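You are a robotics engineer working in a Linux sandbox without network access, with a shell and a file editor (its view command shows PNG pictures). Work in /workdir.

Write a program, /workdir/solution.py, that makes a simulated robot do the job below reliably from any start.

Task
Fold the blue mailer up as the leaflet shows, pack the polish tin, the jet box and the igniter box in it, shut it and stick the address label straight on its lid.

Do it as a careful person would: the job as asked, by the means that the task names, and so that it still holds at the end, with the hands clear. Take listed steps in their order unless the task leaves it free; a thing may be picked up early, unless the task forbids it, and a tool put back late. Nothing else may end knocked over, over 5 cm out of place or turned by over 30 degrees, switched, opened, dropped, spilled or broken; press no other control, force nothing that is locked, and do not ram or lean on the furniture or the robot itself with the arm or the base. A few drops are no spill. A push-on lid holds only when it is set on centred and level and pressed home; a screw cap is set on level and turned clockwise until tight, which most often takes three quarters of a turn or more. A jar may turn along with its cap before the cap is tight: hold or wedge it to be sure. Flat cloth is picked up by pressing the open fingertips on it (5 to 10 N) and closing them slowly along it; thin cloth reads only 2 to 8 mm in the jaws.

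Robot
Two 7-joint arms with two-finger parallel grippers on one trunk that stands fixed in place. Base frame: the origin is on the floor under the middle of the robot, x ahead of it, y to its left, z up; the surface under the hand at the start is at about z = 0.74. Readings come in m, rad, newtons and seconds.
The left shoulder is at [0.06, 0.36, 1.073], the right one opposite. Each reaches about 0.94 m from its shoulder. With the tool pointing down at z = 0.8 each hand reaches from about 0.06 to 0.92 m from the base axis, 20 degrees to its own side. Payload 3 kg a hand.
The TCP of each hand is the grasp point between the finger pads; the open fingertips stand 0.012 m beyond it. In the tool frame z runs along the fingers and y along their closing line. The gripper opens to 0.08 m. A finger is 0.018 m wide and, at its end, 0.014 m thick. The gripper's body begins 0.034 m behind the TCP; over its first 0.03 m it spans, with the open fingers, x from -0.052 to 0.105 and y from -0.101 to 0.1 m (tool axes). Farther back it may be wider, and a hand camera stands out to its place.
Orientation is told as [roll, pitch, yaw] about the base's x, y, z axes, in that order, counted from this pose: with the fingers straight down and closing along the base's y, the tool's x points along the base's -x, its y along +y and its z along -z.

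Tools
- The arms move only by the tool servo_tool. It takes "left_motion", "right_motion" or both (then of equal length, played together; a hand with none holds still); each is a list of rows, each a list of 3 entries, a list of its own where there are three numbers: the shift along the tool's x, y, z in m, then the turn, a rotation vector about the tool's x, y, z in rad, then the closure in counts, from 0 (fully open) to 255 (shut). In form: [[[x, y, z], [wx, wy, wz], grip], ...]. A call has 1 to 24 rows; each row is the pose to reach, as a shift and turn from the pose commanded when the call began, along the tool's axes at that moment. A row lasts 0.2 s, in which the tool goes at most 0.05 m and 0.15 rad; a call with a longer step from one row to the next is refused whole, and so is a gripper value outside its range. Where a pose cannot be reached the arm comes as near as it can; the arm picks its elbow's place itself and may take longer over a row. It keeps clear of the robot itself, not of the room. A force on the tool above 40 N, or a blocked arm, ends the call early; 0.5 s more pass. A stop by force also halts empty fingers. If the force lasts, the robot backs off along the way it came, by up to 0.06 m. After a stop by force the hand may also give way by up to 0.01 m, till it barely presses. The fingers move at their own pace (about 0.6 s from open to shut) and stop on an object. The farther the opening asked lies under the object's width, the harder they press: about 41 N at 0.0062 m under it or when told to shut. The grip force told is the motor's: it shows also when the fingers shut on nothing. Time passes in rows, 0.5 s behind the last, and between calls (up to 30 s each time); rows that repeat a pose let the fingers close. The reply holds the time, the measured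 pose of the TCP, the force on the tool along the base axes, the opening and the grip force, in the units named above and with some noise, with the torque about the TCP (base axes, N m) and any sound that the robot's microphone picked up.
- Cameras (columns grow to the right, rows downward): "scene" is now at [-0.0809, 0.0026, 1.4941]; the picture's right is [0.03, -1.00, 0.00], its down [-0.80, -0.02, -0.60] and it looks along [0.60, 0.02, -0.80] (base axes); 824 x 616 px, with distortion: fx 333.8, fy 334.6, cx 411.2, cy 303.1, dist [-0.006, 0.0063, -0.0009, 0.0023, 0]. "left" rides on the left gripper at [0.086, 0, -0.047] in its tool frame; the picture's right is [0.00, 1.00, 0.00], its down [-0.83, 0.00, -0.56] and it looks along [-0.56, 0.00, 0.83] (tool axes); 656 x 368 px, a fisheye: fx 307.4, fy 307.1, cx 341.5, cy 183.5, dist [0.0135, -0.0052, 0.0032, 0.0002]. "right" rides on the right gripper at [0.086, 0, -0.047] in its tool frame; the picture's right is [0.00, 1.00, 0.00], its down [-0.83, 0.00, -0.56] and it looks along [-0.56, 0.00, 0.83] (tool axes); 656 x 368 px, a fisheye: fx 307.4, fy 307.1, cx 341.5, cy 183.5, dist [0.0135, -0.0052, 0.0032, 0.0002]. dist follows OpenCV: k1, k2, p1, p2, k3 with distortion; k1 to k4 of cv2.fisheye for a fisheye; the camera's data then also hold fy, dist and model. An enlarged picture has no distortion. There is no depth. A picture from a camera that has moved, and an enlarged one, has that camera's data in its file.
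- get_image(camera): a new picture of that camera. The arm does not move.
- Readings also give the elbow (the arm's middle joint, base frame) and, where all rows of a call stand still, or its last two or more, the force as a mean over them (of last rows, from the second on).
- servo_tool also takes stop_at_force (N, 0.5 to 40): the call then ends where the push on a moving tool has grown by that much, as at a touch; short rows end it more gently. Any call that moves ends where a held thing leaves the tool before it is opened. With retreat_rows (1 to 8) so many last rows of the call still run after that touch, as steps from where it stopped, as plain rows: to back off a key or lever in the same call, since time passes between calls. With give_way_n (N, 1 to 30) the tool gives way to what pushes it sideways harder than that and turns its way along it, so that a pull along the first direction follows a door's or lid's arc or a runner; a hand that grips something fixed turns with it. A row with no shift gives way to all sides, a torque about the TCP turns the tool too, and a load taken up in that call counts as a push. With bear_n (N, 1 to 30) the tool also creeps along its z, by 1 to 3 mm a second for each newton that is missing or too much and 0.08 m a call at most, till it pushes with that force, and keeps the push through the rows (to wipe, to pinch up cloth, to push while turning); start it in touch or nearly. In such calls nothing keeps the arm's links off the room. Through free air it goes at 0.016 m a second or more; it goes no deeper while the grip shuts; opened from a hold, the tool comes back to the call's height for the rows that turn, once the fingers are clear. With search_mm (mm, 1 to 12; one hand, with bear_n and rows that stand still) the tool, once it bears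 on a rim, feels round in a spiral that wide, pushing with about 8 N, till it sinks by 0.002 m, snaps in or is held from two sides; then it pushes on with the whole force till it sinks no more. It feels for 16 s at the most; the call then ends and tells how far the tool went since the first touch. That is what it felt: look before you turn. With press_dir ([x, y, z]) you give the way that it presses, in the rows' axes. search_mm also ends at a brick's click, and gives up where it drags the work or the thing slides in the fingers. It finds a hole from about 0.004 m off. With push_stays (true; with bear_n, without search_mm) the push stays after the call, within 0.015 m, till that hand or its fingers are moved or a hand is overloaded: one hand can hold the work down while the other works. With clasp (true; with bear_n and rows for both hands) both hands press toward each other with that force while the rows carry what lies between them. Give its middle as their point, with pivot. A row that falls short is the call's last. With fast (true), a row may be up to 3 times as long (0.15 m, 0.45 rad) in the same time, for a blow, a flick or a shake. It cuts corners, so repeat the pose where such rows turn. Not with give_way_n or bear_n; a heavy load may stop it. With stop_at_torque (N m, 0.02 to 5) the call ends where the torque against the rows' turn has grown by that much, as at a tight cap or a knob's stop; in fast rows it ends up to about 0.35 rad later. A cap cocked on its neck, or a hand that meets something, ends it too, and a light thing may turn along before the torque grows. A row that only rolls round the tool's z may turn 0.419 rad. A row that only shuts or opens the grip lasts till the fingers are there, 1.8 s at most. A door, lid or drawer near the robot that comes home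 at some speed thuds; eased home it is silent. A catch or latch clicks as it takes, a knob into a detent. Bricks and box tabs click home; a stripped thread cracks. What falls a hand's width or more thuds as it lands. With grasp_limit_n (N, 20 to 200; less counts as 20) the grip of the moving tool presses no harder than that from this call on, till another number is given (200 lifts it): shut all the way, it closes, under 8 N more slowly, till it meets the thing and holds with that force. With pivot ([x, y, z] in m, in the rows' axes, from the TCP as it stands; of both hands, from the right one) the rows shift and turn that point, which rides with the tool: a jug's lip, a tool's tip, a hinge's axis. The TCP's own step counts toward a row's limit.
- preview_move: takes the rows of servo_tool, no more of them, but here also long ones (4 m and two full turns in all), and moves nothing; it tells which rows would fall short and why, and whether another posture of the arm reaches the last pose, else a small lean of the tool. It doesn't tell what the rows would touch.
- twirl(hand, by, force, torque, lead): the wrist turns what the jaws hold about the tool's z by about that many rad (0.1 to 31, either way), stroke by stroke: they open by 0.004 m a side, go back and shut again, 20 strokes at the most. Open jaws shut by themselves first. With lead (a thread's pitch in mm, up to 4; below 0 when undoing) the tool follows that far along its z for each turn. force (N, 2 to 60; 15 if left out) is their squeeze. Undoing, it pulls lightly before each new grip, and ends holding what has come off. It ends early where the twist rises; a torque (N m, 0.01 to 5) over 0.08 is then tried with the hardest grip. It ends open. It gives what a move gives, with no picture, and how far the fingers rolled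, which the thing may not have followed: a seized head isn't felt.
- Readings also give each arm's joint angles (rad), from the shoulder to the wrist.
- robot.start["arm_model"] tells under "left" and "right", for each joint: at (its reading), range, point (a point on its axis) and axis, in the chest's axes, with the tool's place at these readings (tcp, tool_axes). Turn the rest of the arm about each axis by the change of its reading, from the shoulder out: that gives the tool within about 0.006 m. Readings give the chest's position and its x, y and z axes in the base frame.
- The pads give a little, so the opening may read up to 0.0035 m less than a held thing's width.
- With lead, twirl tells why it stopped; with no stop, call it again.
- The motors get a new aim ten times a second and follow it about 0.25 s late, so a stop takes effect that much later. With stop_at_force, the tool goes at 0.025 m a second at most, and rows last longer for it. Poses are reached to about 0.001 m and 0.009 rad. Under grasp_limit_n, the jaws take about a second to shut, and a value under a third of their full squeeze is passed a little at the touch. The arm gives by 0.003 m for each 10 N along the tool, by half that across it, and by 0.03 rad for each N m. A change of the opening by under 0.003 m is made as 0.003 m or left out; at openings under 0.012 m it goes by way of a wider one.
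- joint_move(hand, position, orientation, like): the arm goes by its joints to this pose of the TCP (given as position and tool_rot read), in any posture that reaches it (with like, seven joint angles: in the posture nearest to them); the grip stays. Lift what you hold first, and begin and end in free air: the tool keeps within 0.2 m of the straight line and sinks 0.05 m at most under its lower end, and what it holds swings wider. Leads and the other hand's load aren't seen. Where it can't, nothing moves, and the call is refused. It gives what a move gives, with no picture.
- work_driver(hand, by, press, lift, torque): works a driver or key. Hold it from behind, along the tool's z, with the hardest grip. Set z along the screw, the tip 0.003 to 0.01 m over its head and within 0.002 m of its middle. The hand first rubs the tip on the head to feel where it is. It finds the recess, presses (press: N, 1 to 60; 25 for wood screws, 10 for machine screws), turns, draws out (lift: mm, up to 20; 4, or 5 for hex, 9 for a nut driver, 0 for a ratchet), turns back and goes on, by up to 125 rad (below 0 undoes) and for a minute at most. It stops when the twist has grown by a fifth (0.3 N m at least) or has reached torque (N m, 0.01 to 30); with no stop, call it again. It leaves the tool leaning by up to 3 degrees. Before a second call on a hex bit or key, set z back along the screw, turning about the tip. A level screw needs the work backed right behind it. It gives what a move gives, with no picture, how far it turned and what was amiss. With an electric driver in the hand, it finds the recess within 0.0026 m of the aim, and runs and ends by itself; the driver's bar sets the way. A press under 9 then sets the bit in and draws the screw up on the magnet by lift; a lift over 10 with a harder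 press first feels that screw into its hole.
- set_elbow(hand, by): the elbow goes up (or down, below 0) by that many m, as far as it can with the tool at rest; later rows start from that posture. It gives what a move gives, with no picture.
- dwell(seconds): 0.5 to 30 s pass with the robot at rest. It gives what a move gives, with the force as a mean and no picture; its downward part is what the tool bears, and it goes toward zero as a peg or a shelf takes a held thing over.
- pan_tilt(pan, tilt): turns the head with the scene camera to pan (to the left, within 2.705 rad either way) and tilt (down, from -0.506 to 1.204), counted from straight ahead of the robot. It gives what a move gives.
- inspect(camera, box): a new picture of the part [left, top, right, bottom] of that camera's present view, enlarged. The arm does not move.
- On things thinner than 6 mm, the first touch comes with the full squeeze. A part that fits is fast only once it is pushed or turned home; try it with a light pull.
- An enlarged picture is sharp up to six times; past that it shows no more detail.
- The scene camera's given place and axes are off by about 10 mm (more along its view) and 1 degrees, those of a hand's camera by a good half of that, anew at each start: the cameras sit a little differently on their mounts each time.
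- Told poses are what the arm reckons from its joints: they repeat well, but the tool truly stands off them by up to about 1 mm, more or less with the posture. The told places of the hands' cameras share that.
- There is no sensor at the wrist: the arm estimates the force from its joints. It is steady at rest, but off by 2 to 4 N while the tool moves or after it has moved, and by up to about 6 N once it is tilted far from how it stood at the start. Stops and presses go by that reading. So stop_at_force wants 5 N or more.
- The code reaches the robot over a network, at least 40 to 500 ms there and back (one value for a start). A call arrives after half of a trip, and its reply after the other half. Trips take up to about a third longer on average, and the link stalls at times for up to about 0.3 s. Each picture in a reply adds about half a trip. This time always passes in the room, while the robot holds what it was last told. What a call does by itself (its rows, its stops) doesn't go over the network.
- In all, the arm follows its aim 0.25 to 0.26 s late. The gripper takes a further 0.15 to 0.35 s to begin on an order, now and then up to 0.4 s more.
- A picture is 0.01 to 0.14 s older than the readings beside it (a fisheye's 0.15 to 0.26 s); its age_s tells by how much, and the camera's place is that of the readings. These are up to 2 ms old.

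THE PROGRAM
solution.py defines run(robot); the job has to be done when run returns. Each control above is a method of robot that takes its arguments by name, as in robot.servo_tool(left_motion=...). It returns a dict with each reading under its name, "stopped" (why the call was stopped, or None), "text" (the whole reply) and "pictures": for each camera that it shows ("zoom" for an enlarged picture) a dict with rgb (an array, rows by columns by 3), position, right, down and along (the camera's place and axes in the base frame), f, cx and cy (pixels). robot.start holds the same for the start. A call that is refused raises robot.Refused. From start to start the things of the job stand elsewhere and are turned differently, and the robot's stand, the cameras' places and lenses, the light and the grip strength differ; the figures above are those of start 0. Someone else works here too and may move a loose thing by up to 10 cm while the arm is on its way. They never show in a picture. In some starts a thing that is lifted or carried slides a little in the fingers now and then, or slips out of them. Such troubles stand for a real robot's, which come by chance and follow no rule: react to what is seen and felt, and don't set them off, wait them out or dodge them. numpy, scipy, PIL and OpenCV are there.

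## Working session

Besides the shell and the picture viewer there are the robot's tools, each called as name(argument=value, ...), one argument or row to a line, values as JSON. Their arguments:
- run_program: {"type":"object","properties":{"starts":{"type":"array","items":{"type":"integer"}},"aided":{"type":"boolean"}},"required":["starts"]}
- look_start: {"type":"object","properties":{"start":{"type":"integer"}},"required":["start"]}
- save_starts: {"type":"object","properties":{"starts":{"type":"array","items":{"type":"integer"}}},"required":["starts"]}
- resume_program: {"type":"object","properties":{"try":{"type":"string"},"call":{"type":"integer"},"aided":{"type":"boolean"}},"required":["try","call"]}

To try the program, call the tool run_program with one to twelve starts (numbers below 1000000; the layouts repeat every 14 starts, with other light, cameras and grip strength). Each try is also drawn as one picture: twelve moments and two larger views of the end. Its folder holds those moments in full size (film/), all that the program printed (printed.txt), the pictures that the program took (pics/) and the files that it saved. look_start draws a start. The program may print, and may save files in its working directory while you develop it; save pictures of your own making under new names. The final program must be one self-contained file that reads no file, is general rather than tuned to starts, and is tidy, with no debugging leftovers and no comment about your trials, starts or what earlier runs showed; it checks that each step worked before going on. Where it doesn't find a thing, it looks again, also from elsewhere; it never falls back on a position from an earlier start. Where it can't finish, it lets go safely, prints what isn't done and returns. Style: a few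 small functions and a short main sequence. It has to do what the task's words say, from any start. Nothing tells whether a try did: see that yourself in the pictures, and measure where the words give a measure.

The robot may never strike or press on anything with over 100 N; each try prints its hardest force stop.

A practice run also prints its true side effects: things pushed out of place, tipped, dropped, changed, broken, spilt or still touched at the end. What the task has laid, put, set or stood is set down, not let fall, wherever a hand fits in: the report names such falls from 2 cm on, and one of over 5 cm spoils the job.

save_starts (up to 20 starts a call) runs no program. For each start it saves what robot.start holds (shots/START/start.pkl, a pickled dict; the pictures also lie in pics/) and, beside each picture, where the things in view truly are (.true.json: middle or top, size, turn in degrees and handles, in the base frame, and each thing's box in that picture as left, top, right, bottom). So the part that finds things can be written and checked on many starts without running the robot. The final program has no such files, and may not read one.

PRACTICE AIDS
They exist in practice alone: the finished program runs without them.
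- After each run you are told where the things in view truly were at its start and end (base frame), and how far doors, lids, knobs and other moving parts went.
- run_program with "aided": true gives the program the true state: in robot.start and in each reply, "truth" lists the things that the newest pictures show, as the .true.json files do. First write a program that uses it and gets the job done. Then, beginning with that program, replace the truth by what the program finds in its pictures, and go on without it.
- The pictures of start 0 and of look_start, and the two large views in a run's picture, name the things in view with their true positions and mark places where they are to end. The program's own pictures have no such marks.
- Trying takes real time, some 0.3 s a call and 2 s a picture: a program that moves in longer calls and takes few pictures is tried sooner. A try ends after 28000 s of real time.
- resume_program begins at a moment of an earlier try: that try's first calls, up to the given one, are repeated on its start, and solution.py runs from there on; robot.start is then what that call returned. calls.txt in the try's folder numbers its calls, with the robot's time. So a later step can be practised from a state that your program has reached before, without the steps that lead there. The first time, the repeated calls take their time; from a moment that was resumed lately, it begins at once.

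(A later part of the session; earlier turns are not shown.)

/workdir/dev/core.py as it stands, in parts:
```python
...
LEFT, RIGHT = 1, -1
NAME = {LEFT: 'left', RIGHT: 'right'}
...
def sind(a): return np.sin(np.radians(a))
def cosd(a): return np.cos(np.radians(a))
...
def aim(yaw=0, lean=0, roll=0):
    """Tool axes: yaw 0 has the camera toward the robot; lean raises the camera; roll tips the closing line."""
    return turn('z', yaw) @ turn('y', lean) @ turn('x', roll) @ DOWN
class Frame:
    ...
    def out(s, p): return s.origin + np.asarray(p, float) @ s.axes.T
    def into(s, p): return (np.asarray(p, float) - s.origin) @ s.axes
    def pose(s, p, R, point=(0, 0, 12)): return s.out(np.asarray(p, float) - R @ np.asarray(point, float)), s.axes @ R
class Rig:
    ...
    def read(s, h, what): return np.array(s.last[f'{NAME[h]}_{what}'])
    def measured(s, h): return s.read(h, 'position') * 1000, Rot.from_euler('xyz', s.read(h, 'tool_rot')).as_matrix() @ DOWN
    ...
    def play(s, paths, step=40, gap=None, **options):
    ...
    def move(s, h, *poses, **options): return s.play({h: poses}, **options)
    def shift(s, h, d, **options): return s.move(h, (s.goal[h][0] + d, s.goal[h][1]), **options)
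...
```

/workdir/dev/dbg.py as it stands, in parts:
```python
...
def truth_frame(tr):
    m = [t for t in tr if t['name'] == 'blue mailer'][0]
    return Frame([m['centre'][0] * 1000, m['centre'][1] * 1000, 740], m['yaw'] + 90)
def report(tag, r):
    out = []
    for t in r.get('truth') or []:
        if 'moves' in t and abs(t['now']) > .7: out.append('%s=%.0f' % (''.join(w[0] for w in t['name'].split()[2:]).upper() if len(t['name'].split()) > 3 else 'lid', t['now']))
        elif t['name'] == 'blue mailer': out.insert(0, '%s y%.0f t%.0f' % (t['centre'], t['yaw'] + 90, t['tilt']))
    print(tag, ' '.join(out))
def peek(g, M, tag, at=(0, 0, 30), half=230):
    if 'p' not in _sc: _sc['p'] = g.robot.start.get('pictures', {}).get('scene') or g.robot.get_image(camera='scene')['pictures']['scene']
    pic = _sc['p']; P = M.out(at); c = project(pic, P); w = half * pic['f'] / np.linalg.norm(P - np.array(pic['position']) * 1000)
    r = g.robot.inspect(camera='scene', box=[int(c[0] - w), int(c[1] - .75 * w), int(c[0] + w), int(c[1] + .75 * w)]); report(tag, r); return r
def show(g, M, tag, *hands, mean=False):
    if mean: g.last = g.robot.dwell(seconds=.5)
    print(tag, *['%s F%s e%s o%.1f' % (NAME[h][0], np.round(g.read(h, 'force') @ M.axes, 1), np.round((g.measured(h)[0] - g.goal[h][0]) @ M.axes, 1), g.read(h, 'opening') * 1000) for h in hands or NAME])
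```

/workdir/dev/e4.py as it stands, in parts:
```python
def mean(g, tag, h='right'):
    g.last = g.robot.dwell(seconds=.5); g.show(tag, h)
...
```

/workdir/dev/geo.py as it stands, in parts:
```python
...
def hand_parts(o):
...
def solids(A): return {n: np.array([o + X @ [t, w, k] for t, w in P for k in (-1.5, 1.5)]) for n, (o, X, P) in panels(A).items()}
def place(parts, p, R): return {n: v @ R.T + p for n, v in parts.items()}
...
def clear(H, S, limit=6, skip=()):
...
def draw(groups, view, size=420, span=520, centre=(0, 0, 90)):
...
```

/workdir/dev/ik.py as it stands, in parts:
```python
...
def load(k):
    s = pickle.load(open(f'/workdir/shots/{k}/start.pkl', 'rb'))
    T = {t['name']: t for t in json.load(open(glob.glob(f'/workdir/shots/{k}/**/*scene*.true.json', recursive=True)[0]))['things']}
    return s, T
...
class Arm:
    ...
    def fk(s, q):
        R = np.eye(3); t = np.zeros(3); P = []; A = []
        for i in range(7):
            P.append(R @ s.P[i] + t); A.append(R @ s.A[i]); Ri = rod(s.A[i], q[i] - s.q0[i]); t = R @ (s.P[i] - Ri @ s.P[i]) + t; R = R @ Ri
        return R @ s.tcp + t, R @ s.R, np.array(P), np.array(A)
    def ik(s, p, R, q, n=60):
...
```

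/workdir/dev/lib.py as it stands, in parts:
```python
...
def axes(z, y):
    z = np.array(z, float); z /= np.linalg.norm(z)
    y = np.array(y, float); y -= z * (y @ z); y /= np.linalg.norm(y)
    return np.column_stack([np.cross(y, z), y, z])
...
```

View /workdir/a.png

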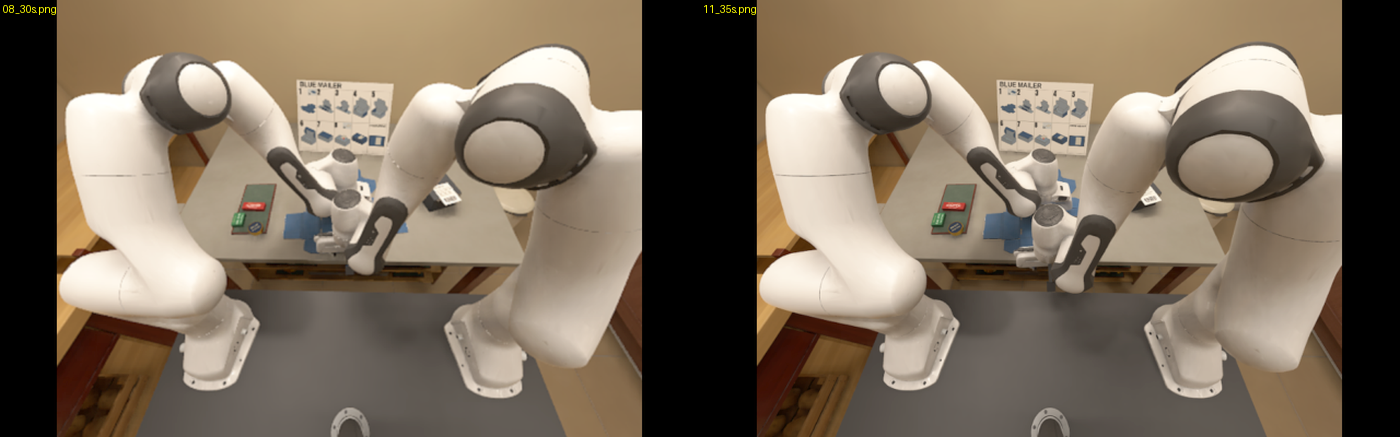

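```bash
cd /workdir; cat > dev/chk.py <<'E'
"""Local checks: reach, arm-arm clearance, hand vs card."""
import sys; sys.path.insert(0, '/workdir/dev')
from ik import *
import geo
exec(open('/workdir/dev/core.py').read()); exec(open('/workdir/dev/dbg.py').read())
def seg(a, b, c, d):
    s = np.linspace(0, 1, 14)[:, None]; P, Q = a + (b - a) * s, c + (d - c) * s
    return np.linalg.norm(P[:, None] - Q[None], axis=2).min()
def caps(arm, q):
    x, R, P, A = arm.fk(q); x = x * 1000; P = P * 1000; z, y = R[:, 2], R[:, 1]
    return {'hand': (x - 68 * z - 72 * y, x - 68 * z + 72 * y, 33), 'l7': (x - 130 * z, x - 240 * z, 47), 'l6': (x - 207 * z, P[5], 48), 'w': (P[5] - 20 * A[5], P[5] + 65 * A[5], 48),
            'fore': (P[5] + 55 * A[5], P[5] - 190 * A[4] + 40 * A[5], 40), 'fore2': (P[5] - 200 * A[4], P[3], 62)}
_L = {}
def layout(k):
    if k not in _L:
        s, T = load(k); _L[k] = (truth_frame(T.values()), {h: Arm(s, NAME[h]) for h in NAME}, T)
    return _L[k]
def seed(arm, h, p, R):
    q = arm.q0.copy(); d = p[:2] - arm.P[0][:2]; az = np.arctan2(d[1], d[0]); yaw = np.degrees(np.arctan2(-R[1, 0], -R[0, 0]))
    yaw = (yaw + 150 + 55 * h) % 360 - 150 - 55 * h if h == LEFT else (yaw + 125) % 360 - 125
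    if h == LEFT and yaw > 125: yaw -= 360
    if h == LEFT and yaw < -235: yaw += 360
    return np.array([az, .2, 0, 2.0, 0, 1.0, np.clip(az - np.radians(yaw), -3.6, 2.0)])
def check(tag, poses, angles=None, gaps={}, layouts=(0, 4, 8, 10, 13, 1), limit=5, skip=()):
    """poses: hand -> (tip uvh, R, point)"""
    worst = (9, None); near = (999,); bad = []
    for k in layouts:
        M, arms, _ = layout(k); C = {}
        for h, w in poses.items():
            p, R = M.pose(*w); q, e, m = arms[h].ik(p / 1000, R, seed(arms[h], h, p / 1000, R)); C[h] = caps(arms[h], q)
            if e > 5e-4: bad.append(f'{NAME[h][0]}{k}')
            elif m.min() < worst[0]: worst = (round(m.min(), 2), f'{NAME[h][0]}{k}j{m.argmin() + 1}')
        if len(C) == 2: near = min(near, min((round(seg(*a[:2], *b[:2]) - a[2] - b[2]), k, n, m) for n, a in C[LEFT].items() for m, b in C[RIGHT].items()))
    F = Frame([0, 0, 0], 0); H = {h: geo.place(geo.hand_parts(gaps.get(h, 0)), *F.pose(*w)) for h, w in poses.items()}; hits = []
    if angles is not None:
        S = geo.solids(angles)
        for h in H: hits += [(NAME[h][0], float(d), a, b) for d, a, b in geo.clear(H[h], S, limit, skip)]
    if len(H) == 2: hits += [('lr', float(d), a, b) for d, a, b in geo.clear(H[LEFT], H[RIGHT], limit) if b != 'table']
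    print(tag, 'UNREACH ' + ','.join(bad) if bad else '', 'margin %s %s' % worst, near if len(near) > 1 else '', ' '.join('%s:%s/%s=%.0f' % (h, a, b, d) for h, d, a, b in hits))
    return H
def picture(scenes, views=((0, 35), (90, 5), (0, 89.9)), size=330):
    rows = [np.hstack([geo.draw([(geo.solids(A), (90, 140, 220))] + [(G, (235, 235, 225) if h == LEFT else (240, 200, 170)) for h, G in H.items()], v, size) for v in views]) for H, A in scenes]
    cv2.imwrite('/workdir/a.png', np.vstack(rows)[..., ::-1])
E
cat > /tmp/t.py <<'E'
exec(open('/workdir/dev/chk.py').read())
face=(-9,0,12)
check('failed run',{RIGHT:((-123.6,0,3),aim(0),face),LEFT:((35,0,3),aim(-180))},layouts=(0,))
check('ok run',{RIGHT:((-123,0,20),aim(0),face),LEFT:((25,0,3),aim(-180))},layouts=(0,))
check('prev ok',{RIGHT:((-50-26,-25-26,170),aim(5)),LEFT:((35-26,25-26,150),aim(-175,-30))},layouts=(0,))
check('prev no',{RIGHT:((-40-26,-25-26,170),aim(5)),LEFT:((35-26,25-26,150),aim(-175,-30))},layouts=(0,))
check('side ok',{RIGHT:((0,-100,150),aim(90)),LEFT:((0,0,150),aim(-90))},layouts=(0,))
for u,v,vb,ub in ((-124,-30,45,10),(-70,-30,45,10),(-70,-40,50,35),(-55,-50,50,35)):
    check((u,v,vb,ub),{RIGHT:((u,v,3 if u<-100 else 45),aim(0),face),LEFT:((ub,vb,3),aim(-180))},{'FW':0},gaps={LEFT:80})
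E
python3 /tmp/t.py
```

```text
failed run UNREACH l0 margin 0.49 r0j4 (-77, 0, 'fore2', 'l7') 
ok run UNREACH l0 margin 0.48 r0j4 (-79, 0, 'fore2', 'l7') 
prev ok UNREACH l0 margin 0.45 r0j4 (2, 0, 'hand', 'hand') 
prev no UNREACH l0 margin 0.47 r0j4 (-8, 0, 'hand', 'hand') 
side ok  margin 0.54 r0j4 (-13, 0, 'fore2', 'hand') lr:block/block=-6
(-124, -30, 45, 10) UNREACH l0,l4,r8,l8,l10,l13,l1 margin 0.33 r1j4 (-80, 4, 'fore2', 'l7') r:pad+/FW=-0 r:pad-/FW=-0 l:pad+/base=-0 l:pad-/LOW=-0 l:pad-/base=-0
(-70, -30, 45, 10) UNREACH l0,l4,r8,l8,l10,l13,l1 margin 0.43 r1j4 (-68, 4, 'w', 'l7') l:pad+/base=-0 l:pad-/LOW=-0 l:pad-/base=-0
(-70, -40, 50, 35) UNREACH l0,l4,r8,l8,l10,l13,l1 margin 0.42 r1j4 (-53, 4, 'fore2', 'l6') l:pad+/base=-0 l:pad-/LOW=-0 l:pad-/base=-0
(-55, -50, 50, 35) UNREACH l0,l4,r8,l8,l10,l13,l1 margin 0.44 r1j4 (-44, 4, 'w', 'l7') l:pad+/base=-0 l:pad-/LOW=-0 l:pad-/base=-0
```

```bash
cd /workdir; python3 - <<'E'
s=open('dev/chk.py').read()
a=s.index("    yaw = (yaw + 150"); b=s.index("def check")
s=s[:a]+"""    mid = arm.lim[6].mean(); j7 = (az - np.radians(yaw) - mid + np.pi) % (2 * np.pi) - np.pi + mid
    return np.array([az, .2, 0, 2.0, 0, 1.0, np.clip(j7, *arm.lim[6])])
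"""+s[b:]
s=s.replace("for d, a, b in geo.clear(H[h], S, limit, skip)]","for d, a, b in geo.clear(H[h], S, limit, skip) if not (a[:3] == 'pad' and abs(d) < .3)]")
open('dev/chk.py','w').write(s)
E
python3 /tmp/t.py; python3 -c "
import pickle;s=pickle.load(open('shots/0/start.pkl','rb'));print(s['arm_model']['left']['range'][6])"
```

```text
failed run  margin 0.49 r0j4 (34, 0, 'fore2', 'l7') 
ok run UNREACH l0 margin 0.48 r0j4 (-79, 0, 'fore2', 'l7') 
prev ok UNREACH l0 margin 0.45 r0j4 (2, 0, 'hand', 'hand') 
prev no UNREACH l0 margin 0.47 r0j4 (-8, 0, 'hand', 'hand') 
side ok  margin 0.54 r0j4 (-13, 0, 'fore2', 'hand') lr:block/block=-6
(-124, -30, 45, 10) UNREACH r8,l8 margin 0.33 r1j4 (-34, 8, 'w', 'l6') 
(-70, -30, 45, 10) UNREACH r8,l8 margin 0.43 r1j4 (-49, 4, 'fore2', 'hand') 
(-70, -40, 50, 35) UNREACH r8,l8 margin 0.42 r1j4 (-24, 4, 'fore2', 'hand') 
(-55, -50, 50, 35) UNREACH r8,l8 margin 0.44 r1j4 (-25, 4, 'fore2', 'hand') 
[-3.64774, 2.07694]
```

```bash
cd /workdir
cat > /tmp/t.py <<'E'
exec(open('/workdir/dev/chk.py').read())
face=(-9,0,12)
for u,v,vb,ub in ((-124,30,-45,10),(-124,30,-45,35),(-70,30,-45,35),(-70,40,-50,35),(-55,50,-50,35),(-70,25,-25,35),(-20,30,-45,130),(-20,30,-45,110)):
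    check((u,v,vb,ub),{LEFT:((u,v,3 if u<-100 else 45),aim(0),face),RIGHT:((ub,vb,3),aim(180))},{'FW':0},gaps={RIGHT:80},layouts=range(14))
E
python3 /tmp/t.py
cat > dev/e6.py <<'E'
def run(robot):
    g = Rig(robot); M = truth_frame(robot.start['truth']); A, B = LEFT, RIGHT
    RA, RB = aim(0), aim(180); face = (-9, 0, 12)
    g.play({A: [M.pose((-135, 130, 200), RA, face)], B: [M.pose((60, -200, 250), aim(100))]})
    g.move(B, M.pose((35, -45, 150), RB), M.pose((35, -45, 8), RB)); g.move(A, M.pose((-135, 30, 100), RA, face), M.pose((-135, 30, 8), RA, face), gap=0)
    g.shift(B, [0, 0, -14], step=2)
    g.move(A, M.pose((-128, 30, 0), RA, face), step=2)
    g.move(A, M.pose((-116, 30, 0), RA, face), step=2); show(g, M, 'push', mean=True)
    for a in (3, 6, 10, 15, 20, 27, 35):
        pen = 8 * min(1, (50 - a) / 35)
        g.move(A, M.pose((-61.5 + pen - 62.5 * cosd(a), 30, 62.5 * sind(a)), RA, face), step=2); show(g, M, a, A, mean=True)
        if a in (6, 15, 35): report(a, robot.get_image(camera='left'))
    g.move(A, M.pose((-95, 30, 42), RA, face), step=3); show(g, M, 'on', mean=True)
    g.move(A, M.pose((-60, 30, 45), RA, face), step=5); print(g.last['text'][-300:]); show(g, M, 'on', mean=True); report('up', robot.get_image(camera='left'))
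    g.move(A, M.pose((-120, 30, 45), RA, face), step=10); report('rest', robot.get_image(camera='left'))
E
./mk dev/e6.py
```

```text
(-124, 30, -45, 10)  margin 0.22 r8j4 (-36, 11, 'l6', 'w') 
(-124, 30, -45, 35)  margin 0.28 l0j7 (-19, 11, 'l6', 'w') 
(-70, 30, -45, 35)  margin 0.28 r8j4 (-49, 11, 'l7', 'w') 
(-70, 40, -50, 35)  margin 0.26 l10j4 (-35, 11, 'l7', 'w') 
(-55, 50, -50, 35)  margin 0.27 l10j4 (-31, 8, 'fore2', 'hand') 
(-70, 25, -25, 35)  margin 0.29 l10j4 (-70, 11, 'l7', 'w') 
(-20, 30, -45, 130)  margin 0.4 l10j4 (-41, 8, 'fore2', 'w') 
(-20, 30, -45, 110)  margin 0.4 l10j4 (-43, 8, 'fore2', 'w') 
```

run_program(
  starts=[0],
  aided=true,
)

```text
start 0: the program ran to its end; ended at 36 s after 31 calls; force stops 0; side effects: kit box is still touched; kit box right side is still touched; picture: runs/023_start0/film.png
truly, at the start (base frame, m): blue mailer middle [0.424, 0.026, 0.741], turned -85.0 degrees; polish tin middle [0.383, 0.353, 0.757], turned -48.0 degrees; blue mailer inside top [0.428, 0.027, 0.743], turned -85.0 degrees; jet box middle [0.42, 0.427, 0.757], turned 4.0 degrees; igniter box middle [0.484, 0.385, 0.757], turned -91.0 degrees; address label middle [0.516, -0.352, 0.815], turned -70.0 degrees; spares board middle [0.492, 0.386, 0.744], turned -87.0 degrees; blue mailer back wall middle [0.517, 0.034, 0.741], turned to -0.0 degrees (shut 90.0, open 0.0); blue mailer right back ear middle [0.526, -0.088, 0.741], turned to 0.0 degrees (shut 90.0, open 0.0); blue mailer right outer wall middle [0.435, -0.103, 0.741], turned to 0.0 degrees (shut 90.0, open 0.0); blue mailer right wall top middle [0.438, -0.138, 0.741], turned to 0.0 degrees (shut 90.0, open 0.0); blue mailer right lid wing middle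 [0.618, -0.069, 0.741], turned to 0.0 degrees (shut 90.0, open 0.0); blue mailer lid middle [0.608, 0.041, 0.741], turned to -0.0 degrees (shut 90.0, open 0.0); blue mailer right inner wall middle [0.44, -0.172, 0.741], turned to 0.0 degrees (shut 90.0, open 0.0); blue mailer front wall middle [0.332, 0.019, 0.741], turned to 0.0 degrees (shut 90.0, open 0.0); blue mailer right front ear middle [0.343, -0.103, 0.741], turned to -0.0 degrees (shut 90.0, open 0.0)
truly, at the end (base frame, m): blue mailer middle [0.425, 0.027, 0.741], turned -85.0 degrees; polish tin middle [0.383, 0.353, 0.757], turned -48.0 degrees; blue mailer inside top [0.429, 0.027, 0.743], turned -85.0 degrees; jet box middle [0.42, 0.427, 0.757], turned 4.0 degrees; igniter box middle [0.484, 0.385, 0.757], turned -91.0 degrees; address label middle [0.516, -0.352, 0.815], turned -70.0 degrees; blue mailer back wall middle [0.518, 0.034, 0.741], turned to 0.0 degrees (shut 90.0, open 0.0); blue mailer right outer wall middle [0.435, -0.103, 0.742], turned to 0.0 degrees (shut 90.0, open 0.0); blue mailer right back ear middle [0.526, -0.088, 0.742], turned to 0.0 degrees (shut 90.0, open 0.0); blue mailer right wall top middle [0.438, -0.137, 0.742], turned to -0.0 degrees (shut 90.0, open 0.0); blue mailer front wall middle [0.333, 0.019, 0.742], turned to -0.0 degrees (shut 90.0, open 0.0); blue mailer right front ear middle [0.343, -0.102, 0.742], turned to 0.0 degrees (shut 90.0, open 0.0); blue mailer lid middle [0.609, 0.042, 0.742], turned to -0.0 degrees (shut 90.0, open 0.0); blue mailer right inner wall middle [0.441, -0.172, 0.742], turned to -0.0 degrees (shut 90.0, open 0.0); blue mailer right lid wing middle [0.619, -0.068, 0.741], turned to 0.0 degrees (shut 90.0, open 0.0); blue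 mailer left back ear middle [0.506, 0.156, 0.742], turned to 0.0 degrees (shut 90.0, open 0.0)
truly, parts that move: blue mailer back wall turns from 90 (shut) to 0 (open) degrees: -0 at the start, -0 to -0 on the way, 0 at the end; blue mailer right back ear turns from 90 (shut) to 0 (open) degrees: 0 at the start, 0 to 0 on the way, 0 at the end; blue mailer right outer wall turns from 90 (shut) to 0 (open) degrees: 0 at the start, 0 to 0 on the way, 0 at the end; blue mailer right wall top turns from 90 (shut) to 0 (open) degrees: 0 at the start, 0 to 0 on the way, -0 at the end; blue mailer right lid wing turns from 90 (shut) to 0 (open) degrees: 0 at the start, 0 to 0 on the way, 0 at the end; blue mailer lid turns from 90 (shut) to 0 (open) degrees: -0 at the start, -0 to -0 on the way, -0 at the end; blue mailer right inner wall turns from 90 (shut) to 0 (open) degrees: 0 at the start, 0 to 0 on the way, -0 at the end; blue mailer front wall turns from 90 (shut) to 0 (open) degrees: 0 at the start, 0 to 0 on the way, -0 at the end
OFF left 167.9 0.002
OFF left 174.8 0.002
OFF left 175.7 0.002
push l F[-0.5  0.7 -0.4] e[-18.8  63.7 162.6] o0.0 r F[-6.3 -5.9 23.8] e[0.  0.1 9.2] o80.0
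OFF left 175.1 0.002
3 l F[ 0.1 -0.2 -0.2] e[-18.6  63.3 162.1] o0.0
OFF left 175.1 0.002
6 l F[ 0.7 -1.1 -1.3] e[-18.7  64.1 162.7] o0.0
6 [0.425, 0.027, 0.741] y5 t0
OFF left 175.3 0.0
10 l F[ 0.5 -0.2 -0.4] e[-18.4  63.7 162.2] o0.0
OFF left 175.1 0.002
15 l F[-0.8 -0.1 -0.6] e[-18.2  63.4 162.1] o0.0
15 [0.425, 0.027, 0.741] y5 t0
OFF left 175.5 0.002
20 l F[-0.8 -0.6 -0.5] e[-18.9  63.4 162.5] o0.0
OFF left 175.7 0.002
27 l F[-0.2 -0.1  0. ] e[-18.8  63.4 162.7] o0.0
OFF left 175.9 0.002
35 l F[ 0.2 -0.7 -0.8] e[-18.8  64.1 162.6] o0.0
35 [0.425, 0.027, 0.741] y5 t0
OFF left 173.3 0.002
on l F[-0.4  0.6 -0.3] e[-27.1  63.5 159. ] o0.0 r F[-5.2 -4.7 23.3] e[0.5 0.4 9.2] o80.0
OFF left 179.5 0.002
.672, 0.56, 0.028, 2.244, -0.054, 0.335, -2.485]
right_elbow: [0.2449, -0.2102, 1.2971]
left joints allow a turn about the tool's z of: [2.443, 0.0]
chest position: [-0.0004, -0.0001, 1.0731]
chest axes: [[1.0, 0.0, 0.0004], [0.0, 1.0, 0.0001], [-0.0004, -0.0001, 1.0]]
head pan, tilt: [0.031, 0.927]
on l F[-0.5  0.7 -0.4] e[-62.1  63.5 156. ] o0.0 r F[-5.  -4.6 23.3] e[0.5 0.4 9.2] o80.0
up [0.425, 0.027, 0.741] y5 t0
OFF left 179.6 0.003
rest [0.425, 0.027, 0.741] y5 t0
```

```bash
cd /workdir; cat > /tmp/t.py <<'E'
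exec(open('/workdir/dev/chk.py').read())
np.set_printoptions(precision=2,suppress=True,linewidth=150)
M,arms,_=layout(0)
for h,w in {RIGHT:((0,-100,150),aim(90)),LEFT:((0,0,150),aim(-90))}.items():
    p,R=M.pose(*w); q,e,m=arms[h].ik(p/1000,R,seed(arms[h],h,p/1000,R)); print(q)
    for n,c in caps(arms[h],q).items(): print(n,M.into(c[0]).round(),M.into(c[1]).round())
p,R=M.pose((35,-45,3),aim(180)); h=RIGHT; q,e,m=arms[h].ik(p/1000,R,seed(arms[h],h,p/1000,R)); print(q)
E
python3 /tmp/t.py;  ./mont 023 'film/*.png' 2 700 5,11
```

```text
[ 0.65  0.06  0.    2.5   0.    0.58 -1.  ]
hand [  72. -100.  230.] [ -72. -100.  230.]
l7 [  -0. -100.  292.] [  -0. -100.  402.]
l6 [  -0. -100.  369.] [ -74. -147.  369.]
w [ -63. -164.  369.] [-109.  -93.  369.]
fore [-104. -101.  369.] [-184. -170.  527.]
fore2 [-167. -207.  536.] [-311. -298.  644.]
[ 0.15  0.14  0.59  2.41 -0.14  0.61 -0.64]
hand [-72.  -0. 230.] [ 72.  -0. 230.]
l7 [ -0.  -0. 292.] [ -0.  -0. 402.]
l6 [ -0.  -0. 369.] [-53.  70. 369.]
w [-69.  58. 369.] [ -1. 109. 369.]
fore [ -9. 103. 369.] [ 45.   7. 214.]
fore2 [ 16. -22. 205.] [-234.  294.  636.]
[ 0.7   0.56  0.    2.25 -0.01  0.34 -2.52]
runs/023_start0 2 (1400, 437)
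```

View /workdir/a.png

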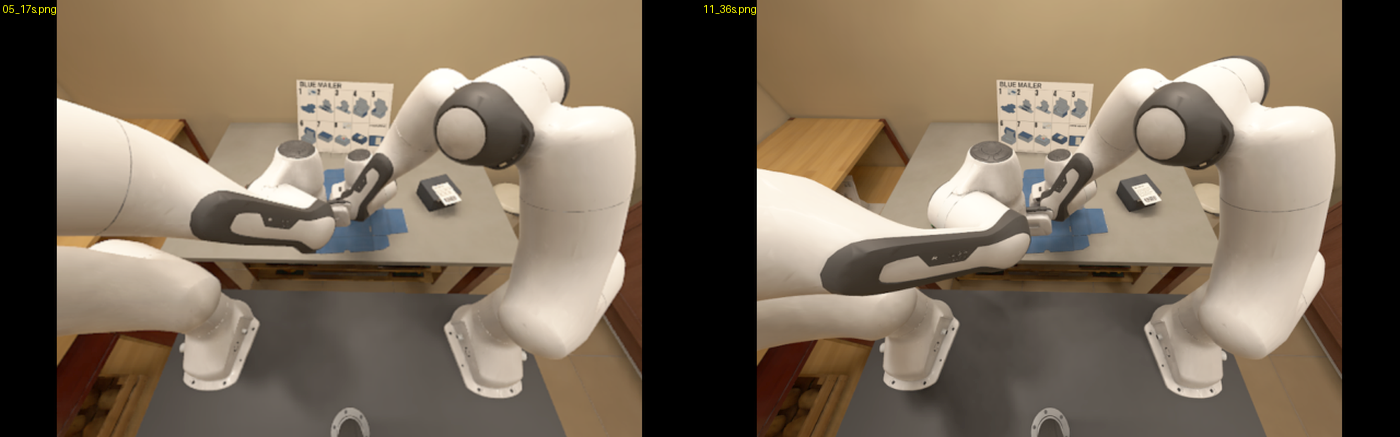

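```bash
cd /workdir
python3 - <<'E'
s=open('dev/chk.py').read()
a=s.index("    mid = arm.lim[6]"); b=s.index("def check")
s=s[:a]+"""    mid = arm.lim[6].mean(); j7 = (-h * (az - np.radians(yaw)) - mid + np.pi) % (2 * np.pi) - np.pi + mid
    return np.array([-h * az, .2, 0, 2.0, 0, 1.0, np.clip(j7, *arm.lim[6])])
"""+s[b:]
s=s.replace("z, y = R[:, 2], R[:, 1]\n","z, y = R[:, 2], R[:, 1]\n    A[4] *= np.sign(A[4] @ (P[5] - P[3])); A[5] *= np.sign(arm.A[5] @ np.cross([0, 0, 1], arm.P[6] - arm.P[5])) * -np.sign(arm.P[0][1])\n")
open('dev/chk.py','w').write(s)
E
cat > /tmp/t.py <<'E'
exec(open('/workdir/dev/chk.py').read())
face=(-9,0,12)
check('failed run',{RIGHT:((-123.6,0,3),aim(0),face),LEFT:((35,0,3),aim(-180))},layouts=(0,))
check('ok run',{RIGHT:((-123,0,20),aim(0),face),LEFT:((25,0,3),aim(-180))},layouts=(0,))
check('prev ok',{RIGHT:((-50+26,-25-2,170),aim(-5)),LEFT:((35+26,25-2,150),aim(-185,-30))},layouts=(0,))
check('prev no',{RIGHT:((-40+26,-25-2,170),aim(-5)),LEFT:((35+26,25-2,150),aim(-185,-30))},layouts=(0,))
check('side ok',{RIGHT:((0,-100,150),aim(90)),LEFT:((0,0,150),aim(-90))},layouts=(0,))
check('023',{LEFT:((-147,94,163),aim(0),face),RIGHT:((35,-45,3),aim(180))},layouts=(0,))
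check('023',{LEFT:((-135,130,200),aim(0),face),RIGHT:((35,-45,3),aim(180))},layouts=(0,))
check('023',{LEFT:((-135,30,3),aim(0),face),RIGHT:((35,-45,3),aim(180))},layouts=(0,))
E
python3 /tmp/t.py; cat runs/023_start0/calls.txt | head -5; ./mont 023 'film/*.png' 3 600 1,2,3
```

```text
failed run  margin 0.49 r0j4 (-34, 0, 'w', 'l6') 
ok run  margin 0.48 r0j4 (-43, 0, 'w', 'l7') 
prev ok  margin 0.63 r0j4 (7, 0, 'w', 'l6') 
prev no  margin 0.66 r0j4 (-3, 0, 'w', 'l6') 
side ok  margin 0.54 r0j4 (4, 0, 'l6', 'l6') lr:block/block=-6
023  margin 0.09 l0j4 (26, 0, 'hand', 'w') 
023  margin 0.05 l0j4 (55, 0, 'hand', 'w') 
023  margin 0.32 l0j4 (5, 0, 'l6', 'w') 
1 3.4 s servo_tool
2 6.7 s servo_tool
3 8.2 s servo_tool
4 10.2 s servo_tool
5 11.3 s servo_tool
runs/023_start0 3 (1800, 375)
```

View /workdir/a.png

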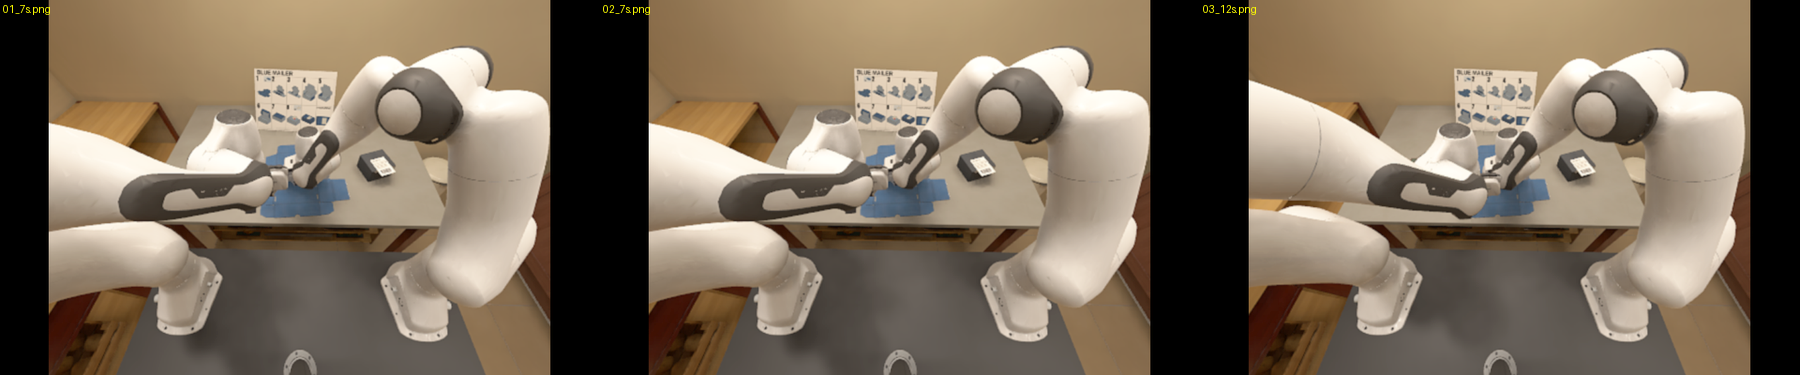

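```bash
cd /workdir; cat >> dev/chk.py <<'E'
_C = {}
def solve(k, h, w):
    key = (k, h, tuple(np.round(w[0], 1)), w[1].round(3).tobytes(), tuple(w[2]) if len(w) > 2 else None)
    if key not in _C:
        M, arms, _ = layout(k); p, R = M.pose(*w); q, e, m = arms[h].ik(p / 1000, R, seed(arms[h], h, p / 1000, R), 30)
        _C[key] = (caps(arms[h], q), m.min() if e < 5e-4 else -1, m.argmin() + 1, q)
    return _C[key]
def score(poses, layouts):
    mm, dd = 9, 999
    for k in layouts:
        S = {h: solve(k, h, w) for h, w in poses.items()}; mm = min(mm, *[s[1] for s in S.values()])
        if len(S) == 2: dd = min(dd, min(seg(*a[:2], *b[:2]) - a[2] - b[2] for a in S[LEFT][0].values() for b in S[RIGHT][0].values()))
    return round(mm, 2), round(dd)
E
cat > /tmp/t.py <<'E'
exec(open('/workdir/dev/chk.py').read())
face=(-9,0,12)
for A,L in ((RIGHT,(0,4,10,13,2,11)),(LEFT,(8,1,3,11))):
  B=-A; out=[]
  for yaw in (0,20,40):
    for lean in (10,20,30):
        for roll in (0,10,18):
          for vb in (30,):
            RB=aim(B*yaw,lean,-B*roll)
            s=[score({A:((u,A*30,h),aim(0),face),B:((35,B*vb,3),RB)},L) for u,h in ((-130,0),(-65,45))]
            out.append((min(x[1] for x in s),min(x[0] for x in s),yaw,lean,roll,vb,np.round(-RB[:,2],2).tolist()))
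  for o in sorted(out)[::-1][:14]: print(A,o)
E
time python3 /tmp/t.py
```

```text
-1 (53, np.float64(0.36), 20, 30, 18, 30, [0.34, 0.45, 0.82])
-1 (44, np.float64(0.36), 0, 30, 18, 30, [0.48, 0.31, 0.82])
-1 (43, np.float64(0.36), 40, 30, 18, 30, [0.17, 0.54, 0.82])
-1 (41, np.float64(0.36), 40, 30, 10, 30, [0.27, 0.45, 0.85])
-1 (38, np.float64(0.36), 20, 30, 10, 30, [0.4, 0.33, 0.85])
-1 (34, np.float64(0.36), 40, 30, 0, 30, [0.38, 0.32, 0.87])
-1 (25, np.float64(0.36), 0, 30, 10, 30, [0.49, 0.17, 0.85])
-1 (23, np.float64(0.36), 0, 20, 18, 30, [0.33, 0.31, 0.89])
-1 (22, np.float64(0.36), 20, 30, 0, 30, [0.47, 0.17, 0.87])
-1 (19, np.float64(0.36), 20, 20, 18, 30, [0.2, 0.4, 0.89])
-1 (8, np.float64(0.36), 20, 20, 10, 30, [0.26, 0.28, 0.93])
-1 (3, np.float64(0.36), 40, 20, 18, 30, [0.05, 0.45, 0.89])
-1 (3, np.float64(0.36), 0, 30, 0, 30, [0.5, -0.0, 0.87])
-1 (3, np.float64(0.36), 0, 20, 10, 30, [0.34, 0.17, 0.93])
1 (58, np.float64(0.52), 20, 30, 18, 30, [0.34, -0.45, 0.82])
1 (50, np.float64(0.56), 0, 30, 18, 30, [0.48, -0.31, 0.82])
1 (47, np.float64(0.46), 40, 30, 18, 30, [0.17, -0.54, 0.82])
1 (44, np.float64(0.54), 20, 30, 10, 30, [0.4, -0.33, 0.85])
1 (43, np.float64(0.48), 40, 30, 10, 30, [0.27, -0.45, 0.85])
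1 (39, np.float64(0.53), 40, 30, 0, 30, [0.38, -0.32, 0.87])
1 (31, np.float64(0.56), 0, 30, 10, 30, [0.49, -0.17, 0.85])
1 (28, np.float64(0.49), 0, 20, 18, 30, [0.33, -0.31, 0.89])
1 (27, np.float64(0.56), 20, 30, 0, 30, [0.47, -0.17, 0.87])
1 (20, np.float64(0.45), 20, 20, 18, 30, [0.2, -0.4, 0.89])
1 (8, np.float64(0.56), 0, 30, 0, 30, [0.5, -0.0, 0.87])
1 (8, np.float64(0.49), 0, 20, 10, 30, [0.34, -0.17, 0.93])
1 (8, np.float64(0.45), 20, 20, 10, 30, [0.26, -0.28, 0.93])
1 (4, np.float64(0.43), 40, 20, 18, 30, [0.05, -0.45, 0.89])
real	0m1.400s
user	0m1.430s
sys	0m0.101s
```

```bash
cd /workdir; cat > dev/fold.py <<'E'
def lowest(R, gap=0):
    """The point of the fingertips that meets a level surface first, in tool axes."""
    dip = np.round(R[2, :2], 2)
    return np.array([-9 * np.sign(dip[0]), -(gap / 2 + 14) * np.sign(dip[1]), 12])
def home(g, h):
    g.move(h, (np.array([450., h * 300, 1040]), aim(-h * 20)))
def rise(g, h, z=1010):
    p, R = g.goal[h]
    if p[2] < z: g.move(h, (np.array([p[0], p[1], z]), R))
def hold(g, M, h, u, v, R, depth=9, gap=0, over=90):
    tip = lowest(R, gap)
    g.move(h, M.pose((u, v, over), R, tip), M.pose((u, v, 12), R, tip), gap=gap)
    g.move(h, M.pose((u, v, 3 - depth), R, tip), step=3)
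def front_wall(g, M):
    A = LEFT if M.origin[1] < -90 else RIGHT; B = -A
    RA, RB, face, v = aim(), aim(B * 20, 30, -B * 12), (-9, 0, 12), A * 30
    hold(g, M, B, 35, B * 25, RB, over=150)
    g.move(A, M.pose((-133, v, 70), RA, face), M.pose((-133, v, 8), RA, face), gap=0)
    g.move(A, M.pose((-129, v, 0), RA, face), M.pose((-116, v, 0), RA, face), step=2); show(g, M, 'push', mean=True)
    for a in (3, 6, 10, 15, 20, 27, 35):
        pen = 8 * min(1, (50 - a) / 35)
        g.move(A, M.pose((-61.5 + pen - 62.5 * cosd(a), v, 62.5 * sind(a)), RA, face), step=2); show(g, M, a, A, mean=True)
        if a in (6, 15, 35): report(a, g.robot.get_image(camera=NAME[A]))
    g.move(A, M.pose((-95, v, 40), RA, face), M.pose((-60, v, 40), RA, face), step=5); show(g, M, 'on', mean=True); report('up', g.robot.get_image(camera=NAME[A]))
    g.move(A, M.pose((-120, v, 30), RA, face), step=15); report('rest', g.robot.get_image(camera=NAME[A]))
    g.shift(B, [0, 0, 25]); hold(g, M, B, 110, B * 10, RB, depth=6, over=20)
    arc = [M.pose((-61.5 - 48 * cosd(a) - 1.5 * sind(a), v, 1.5 + 48 * sind(a) - 1.5 * cosd(a)), RA, face) for a in range(100, 161, 10)]
    g.move(A, M.pose((-63, v, 40), RA, face), *arc, step=9); show(g, M, 'over', mean=True); peek(g, M, 'over')
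    g.move(A, *arc[::-1], M.pose((-100, v, 50), RA, face), M.pose((-100, v, 90), RA, face), step=15); peek(g, M, 'rest')
    g.shift(B, [0, 0, 25]); rise(g, B, 900); home(g, B); home(g, A)
E
cat > dev/m.py <<'E'
def run(robot):
    g = Rig(robot); M = truth_frame(robot.start['truth'])
    home(g, LEFT); home(g, RIGHT)
    front_wall(g, M); peek(g, M, 'end')
E
./mk dev/fold.py dev/m.py
```

```text
(no output)
```

run_program(
  starts=[0],
  aided=true,
)

```text
start 0: the program ran to its end; ended at 56 s after 42 calls; force stops 0; side effects: none; picture: runs/024_start0/film.png
truly, at the start (base frame, m): blue mailer middle [0.424, 0.026, 0.741], turned -85.0 degrees; polish tin middle [0.383, 0.353, 0.757], turned -48.0 degrees; blue mailer inside top [0.428, 0.027, 0.743], turned -85.0 degrees; jet box middle [0.42, 0.427, 0.757], turned 4.0 degrees; igniter box middle [0.484, 0.385, 0.757], turned -91.0 degrees; address label middle [0.516, -0.352, 0.815], turned -70.0 degrees; spares board middle [0.492, 0.386, 0.744], turned -87.0 degrees; blue mailer back wall middle [0.517, 0.034, 0.741], turned to -0.0 degrees (shut 90.0, open 0.0); blue mailer right back ear middle [0.526, -0.088, 0.741], turned to 0.0 degrees (shut 90.0, open 0.0); blue mailer right outer wall middle [0.435, -0.103, 0.741], turned to 0.0 degrees (shut 90.0, open 0.0); blue mailer right wall top middle [0.438, -0.138, 0.741], turned to 0.0 degrees (shut 90.0, open 0.0); blue mailer right lid wing middle [0.618, -0.069, 0.741], turned to 0.0 degrees (shut 90.0, open 0.0); blue mailer lid middle [0.608, 0.041, 0.741], turned to -0.0 degrees (shut 90.0, open 0.0); blue mailer right inner wall middle [0.44, -0.172, 0.741], turned to 0.0 degrees (shut 90.0, open 0.0); blue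 mailer front wall middle [0.332, 0.019, 0.741], turned to 0.0 degrees (shut 90.0, open 0.0); blue mailer right front ear middle [0.343, -0.103, 0.741], turned to -0.0 degrees (shut 90.0, open 0.0)
truly, at the end (base frame, m): blue mailer middle [0.427, 0.026, 0.742], turned -84.0 degrees; polish tin middle [0.383, 0.353, 0.757], turned -48.0 degrees; blue mailer inside top [0.431, 0.027, 0.743], turned -84.0 degrees; jet box middle [0.42, 0.427, 0.757], turned 4.0 degrees; igniter box middle [0.484, 0.385, 0.757], turned -91.0 degrees; address label middle [0.516, -0.352, 0.815], turned -70.0 degrees; label feeder middle [0.549, -0.34, 0.777], turned -70.0 degrees; spares board middle [0.492, 0.386, 0.744], turned -87.0 degrees; blue mailer left inner wall middle [0.408, 0.224, 0.742], turned to -0.0 degrees (shut 90.0, open 0.0); blue mailer left wall top middle [0.411, 0.19, 0.742], turned to -0.0 degrees (shut 90.0, open 0.0); blue mailer right inner wall middle [0.447, -0.172, 0.742], turned to -0.0 degrees (shut 90.0, open 0.0); blue mailer left outer wall middle [0.415, 0.156, 0.742], turned to 0.0 degrees (shut 90.0, open 0.0); blue mailer left back ear middle [0.507, 0.157, 0.742], turned to 0.0 degrees (shut 90.0, open 0.0); blue mailer right wall top middle [0.444, -0.138, 0.742], turned to -0.0 degrees (shut 90.0, open 0.0); blue mailer right outer wall middle [0.44, -0.103, 0.742], turned to 0.0 degrees (shut 90.0, open 0.0); blue mailer left front ear middle [0.324, 0.139, 0.742], turned to 0.0 degrees (shut 90.0, open 0.0)
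truly, parts that move: blue mailer back wall turns from 90 (shut) to 0 (open) degrees: -0 at the start, -0 to -0 on the way, -0 at the end; blue mailer right back ear turns from 90 (shut) to 0 (open) degrees: 0 at the start, 0 to 0 on the way, 0 at the end; blue mailer right outer wall turns from 90 (shut) to 0 (open) degrees: 0 at the start, 0 to 0 on the way, 0 at the end; blue mailer right wall top turns from 90 (shut) to 0 (open) degrees: 0 at the start, 0 to 0 on the way, -0 at the end; blue mailer right lid wing turns from 90 (shut) to 0 (open) degrees: 0 at the start, 0 to 0 on the way, 0 at the end; blue mailer lid turns from 90 (shut) to 0 (open) degrees: -0 at the start, -0 to -0 on the way, 0 at the end; blue mailer right inner wall turns from 90 (shut) to 0 (open) degrees: 0 at the start, 0 to 0 on the way, -0 at the end; blue mailer front wall turns from 90 (shut) to 0 (open) degrees: 0 at the start, 0 to 3.4 on the way, 0.9 at the end
push l F[ 1.1 -0.3 16.1] e[2.8 0.6 7. ] o0.0 r F[-14.4  -1.7   7. ] e[-4.8 -0.8  0.3] o0.0
3 r F[-7.9 -1.2 -1. ] e[-3.4 -1.9 -2.1] o0.0
6 r F[-10.4  -1.6  -0.9] e[-3.3 -1.9 -2.3] o0.0
6 [0.428, 0.026, 0.741] y6 t0 FW=3
10 r F[-0.2 -0.6 -0.2] e[ 0.2 -0.3 -0.6] o0.0
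15 r F[-0.9  0.3 -1.4] e[-0.3 -0.5 -0.5] o0.0
15 [0.429, 0.026, 0.741] y6 t0 FW=1
20 r F[-0.5  0.7 -0.5] e[ 0.2 -0.6  0.2] o0.0
27 r F[ 0.2  0.3 -1.8] e[-0.1 -0.3 -0.1] o0.0
35 r F[-0.3 -0.3 -0.8] e[ 0.2  0.4 -0.5] o0.0
35 [0.429, 0.026, 0.741] y6 t0 FW=1
on l F[ 2.6 -0.3 15.5] e[3.5 0.8 7. ] o0.0 r F[-0.7 -1.   1.1] e[-0.2 -0.2  0.2] o0.0
up [0.429, 0.026, 0.741] y6 t0 FW=1
rest [0.429, 0.026, 0.741] y6 t0 FW=1
over l F[-4.5  0.6 11.2] e[ 0.3 -0.1  3.9] o0.0 r F[ 0.4 -1.   0.7] e[ 0.1  0.1 -0.1] o0.0
over [0.427, 0.026, 0.742] y6 t0 FW=1
rest [0.427, 0.026, 0.742] y6 t0 FW=1
end [0.427, 0.026, 0.742] y6 t0
```

```bash
cd /workdir; python3 - <<'E'
s=open('dev/fold.py').read()
a=s.index("    hold(g, M, B, 35"); b=s.index("    g.move(A, M.pose((-95")
s=s[:a]+"""    hold(g, M, B, 35, B * 25, RB, over=150, depth=15)
    g.move(A, M.pose((-133, v, 70), RA, face), M.pose((-133, v, 8), RA, face), gap=0)
    g.move(A, M.pose((-129, v, 0), RA, face), M.pose((-122, v, 0), RA, face), step=2); show(g, M, 'push', mean=True)
    p = g.goal[A]
    g.move(A, *[p] * 8, *[(p[0] + [0, 0, k], RA @ np.eye(3) * 0 + p[1]) for k in (1, 2, 3, 4, 5, 6, 8, 10, 12, 14, 17, 20, 23, 26, 29, 32)], bear_n=20, press_dir=[-1, 0, 0])
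    print(g.last['text'][:200]); show(g, M, 'bear'); report('a', g.robot.get_image(camera=NAME[A])); show(g, M, 'bear', mean=True)
    g.goal[A] = g.measured(A)
"""+s[b:]
open('dev/fold.py','w').write(s)
E
./mk dev/fold.py dev/m.py
```

```text
(no output)
```

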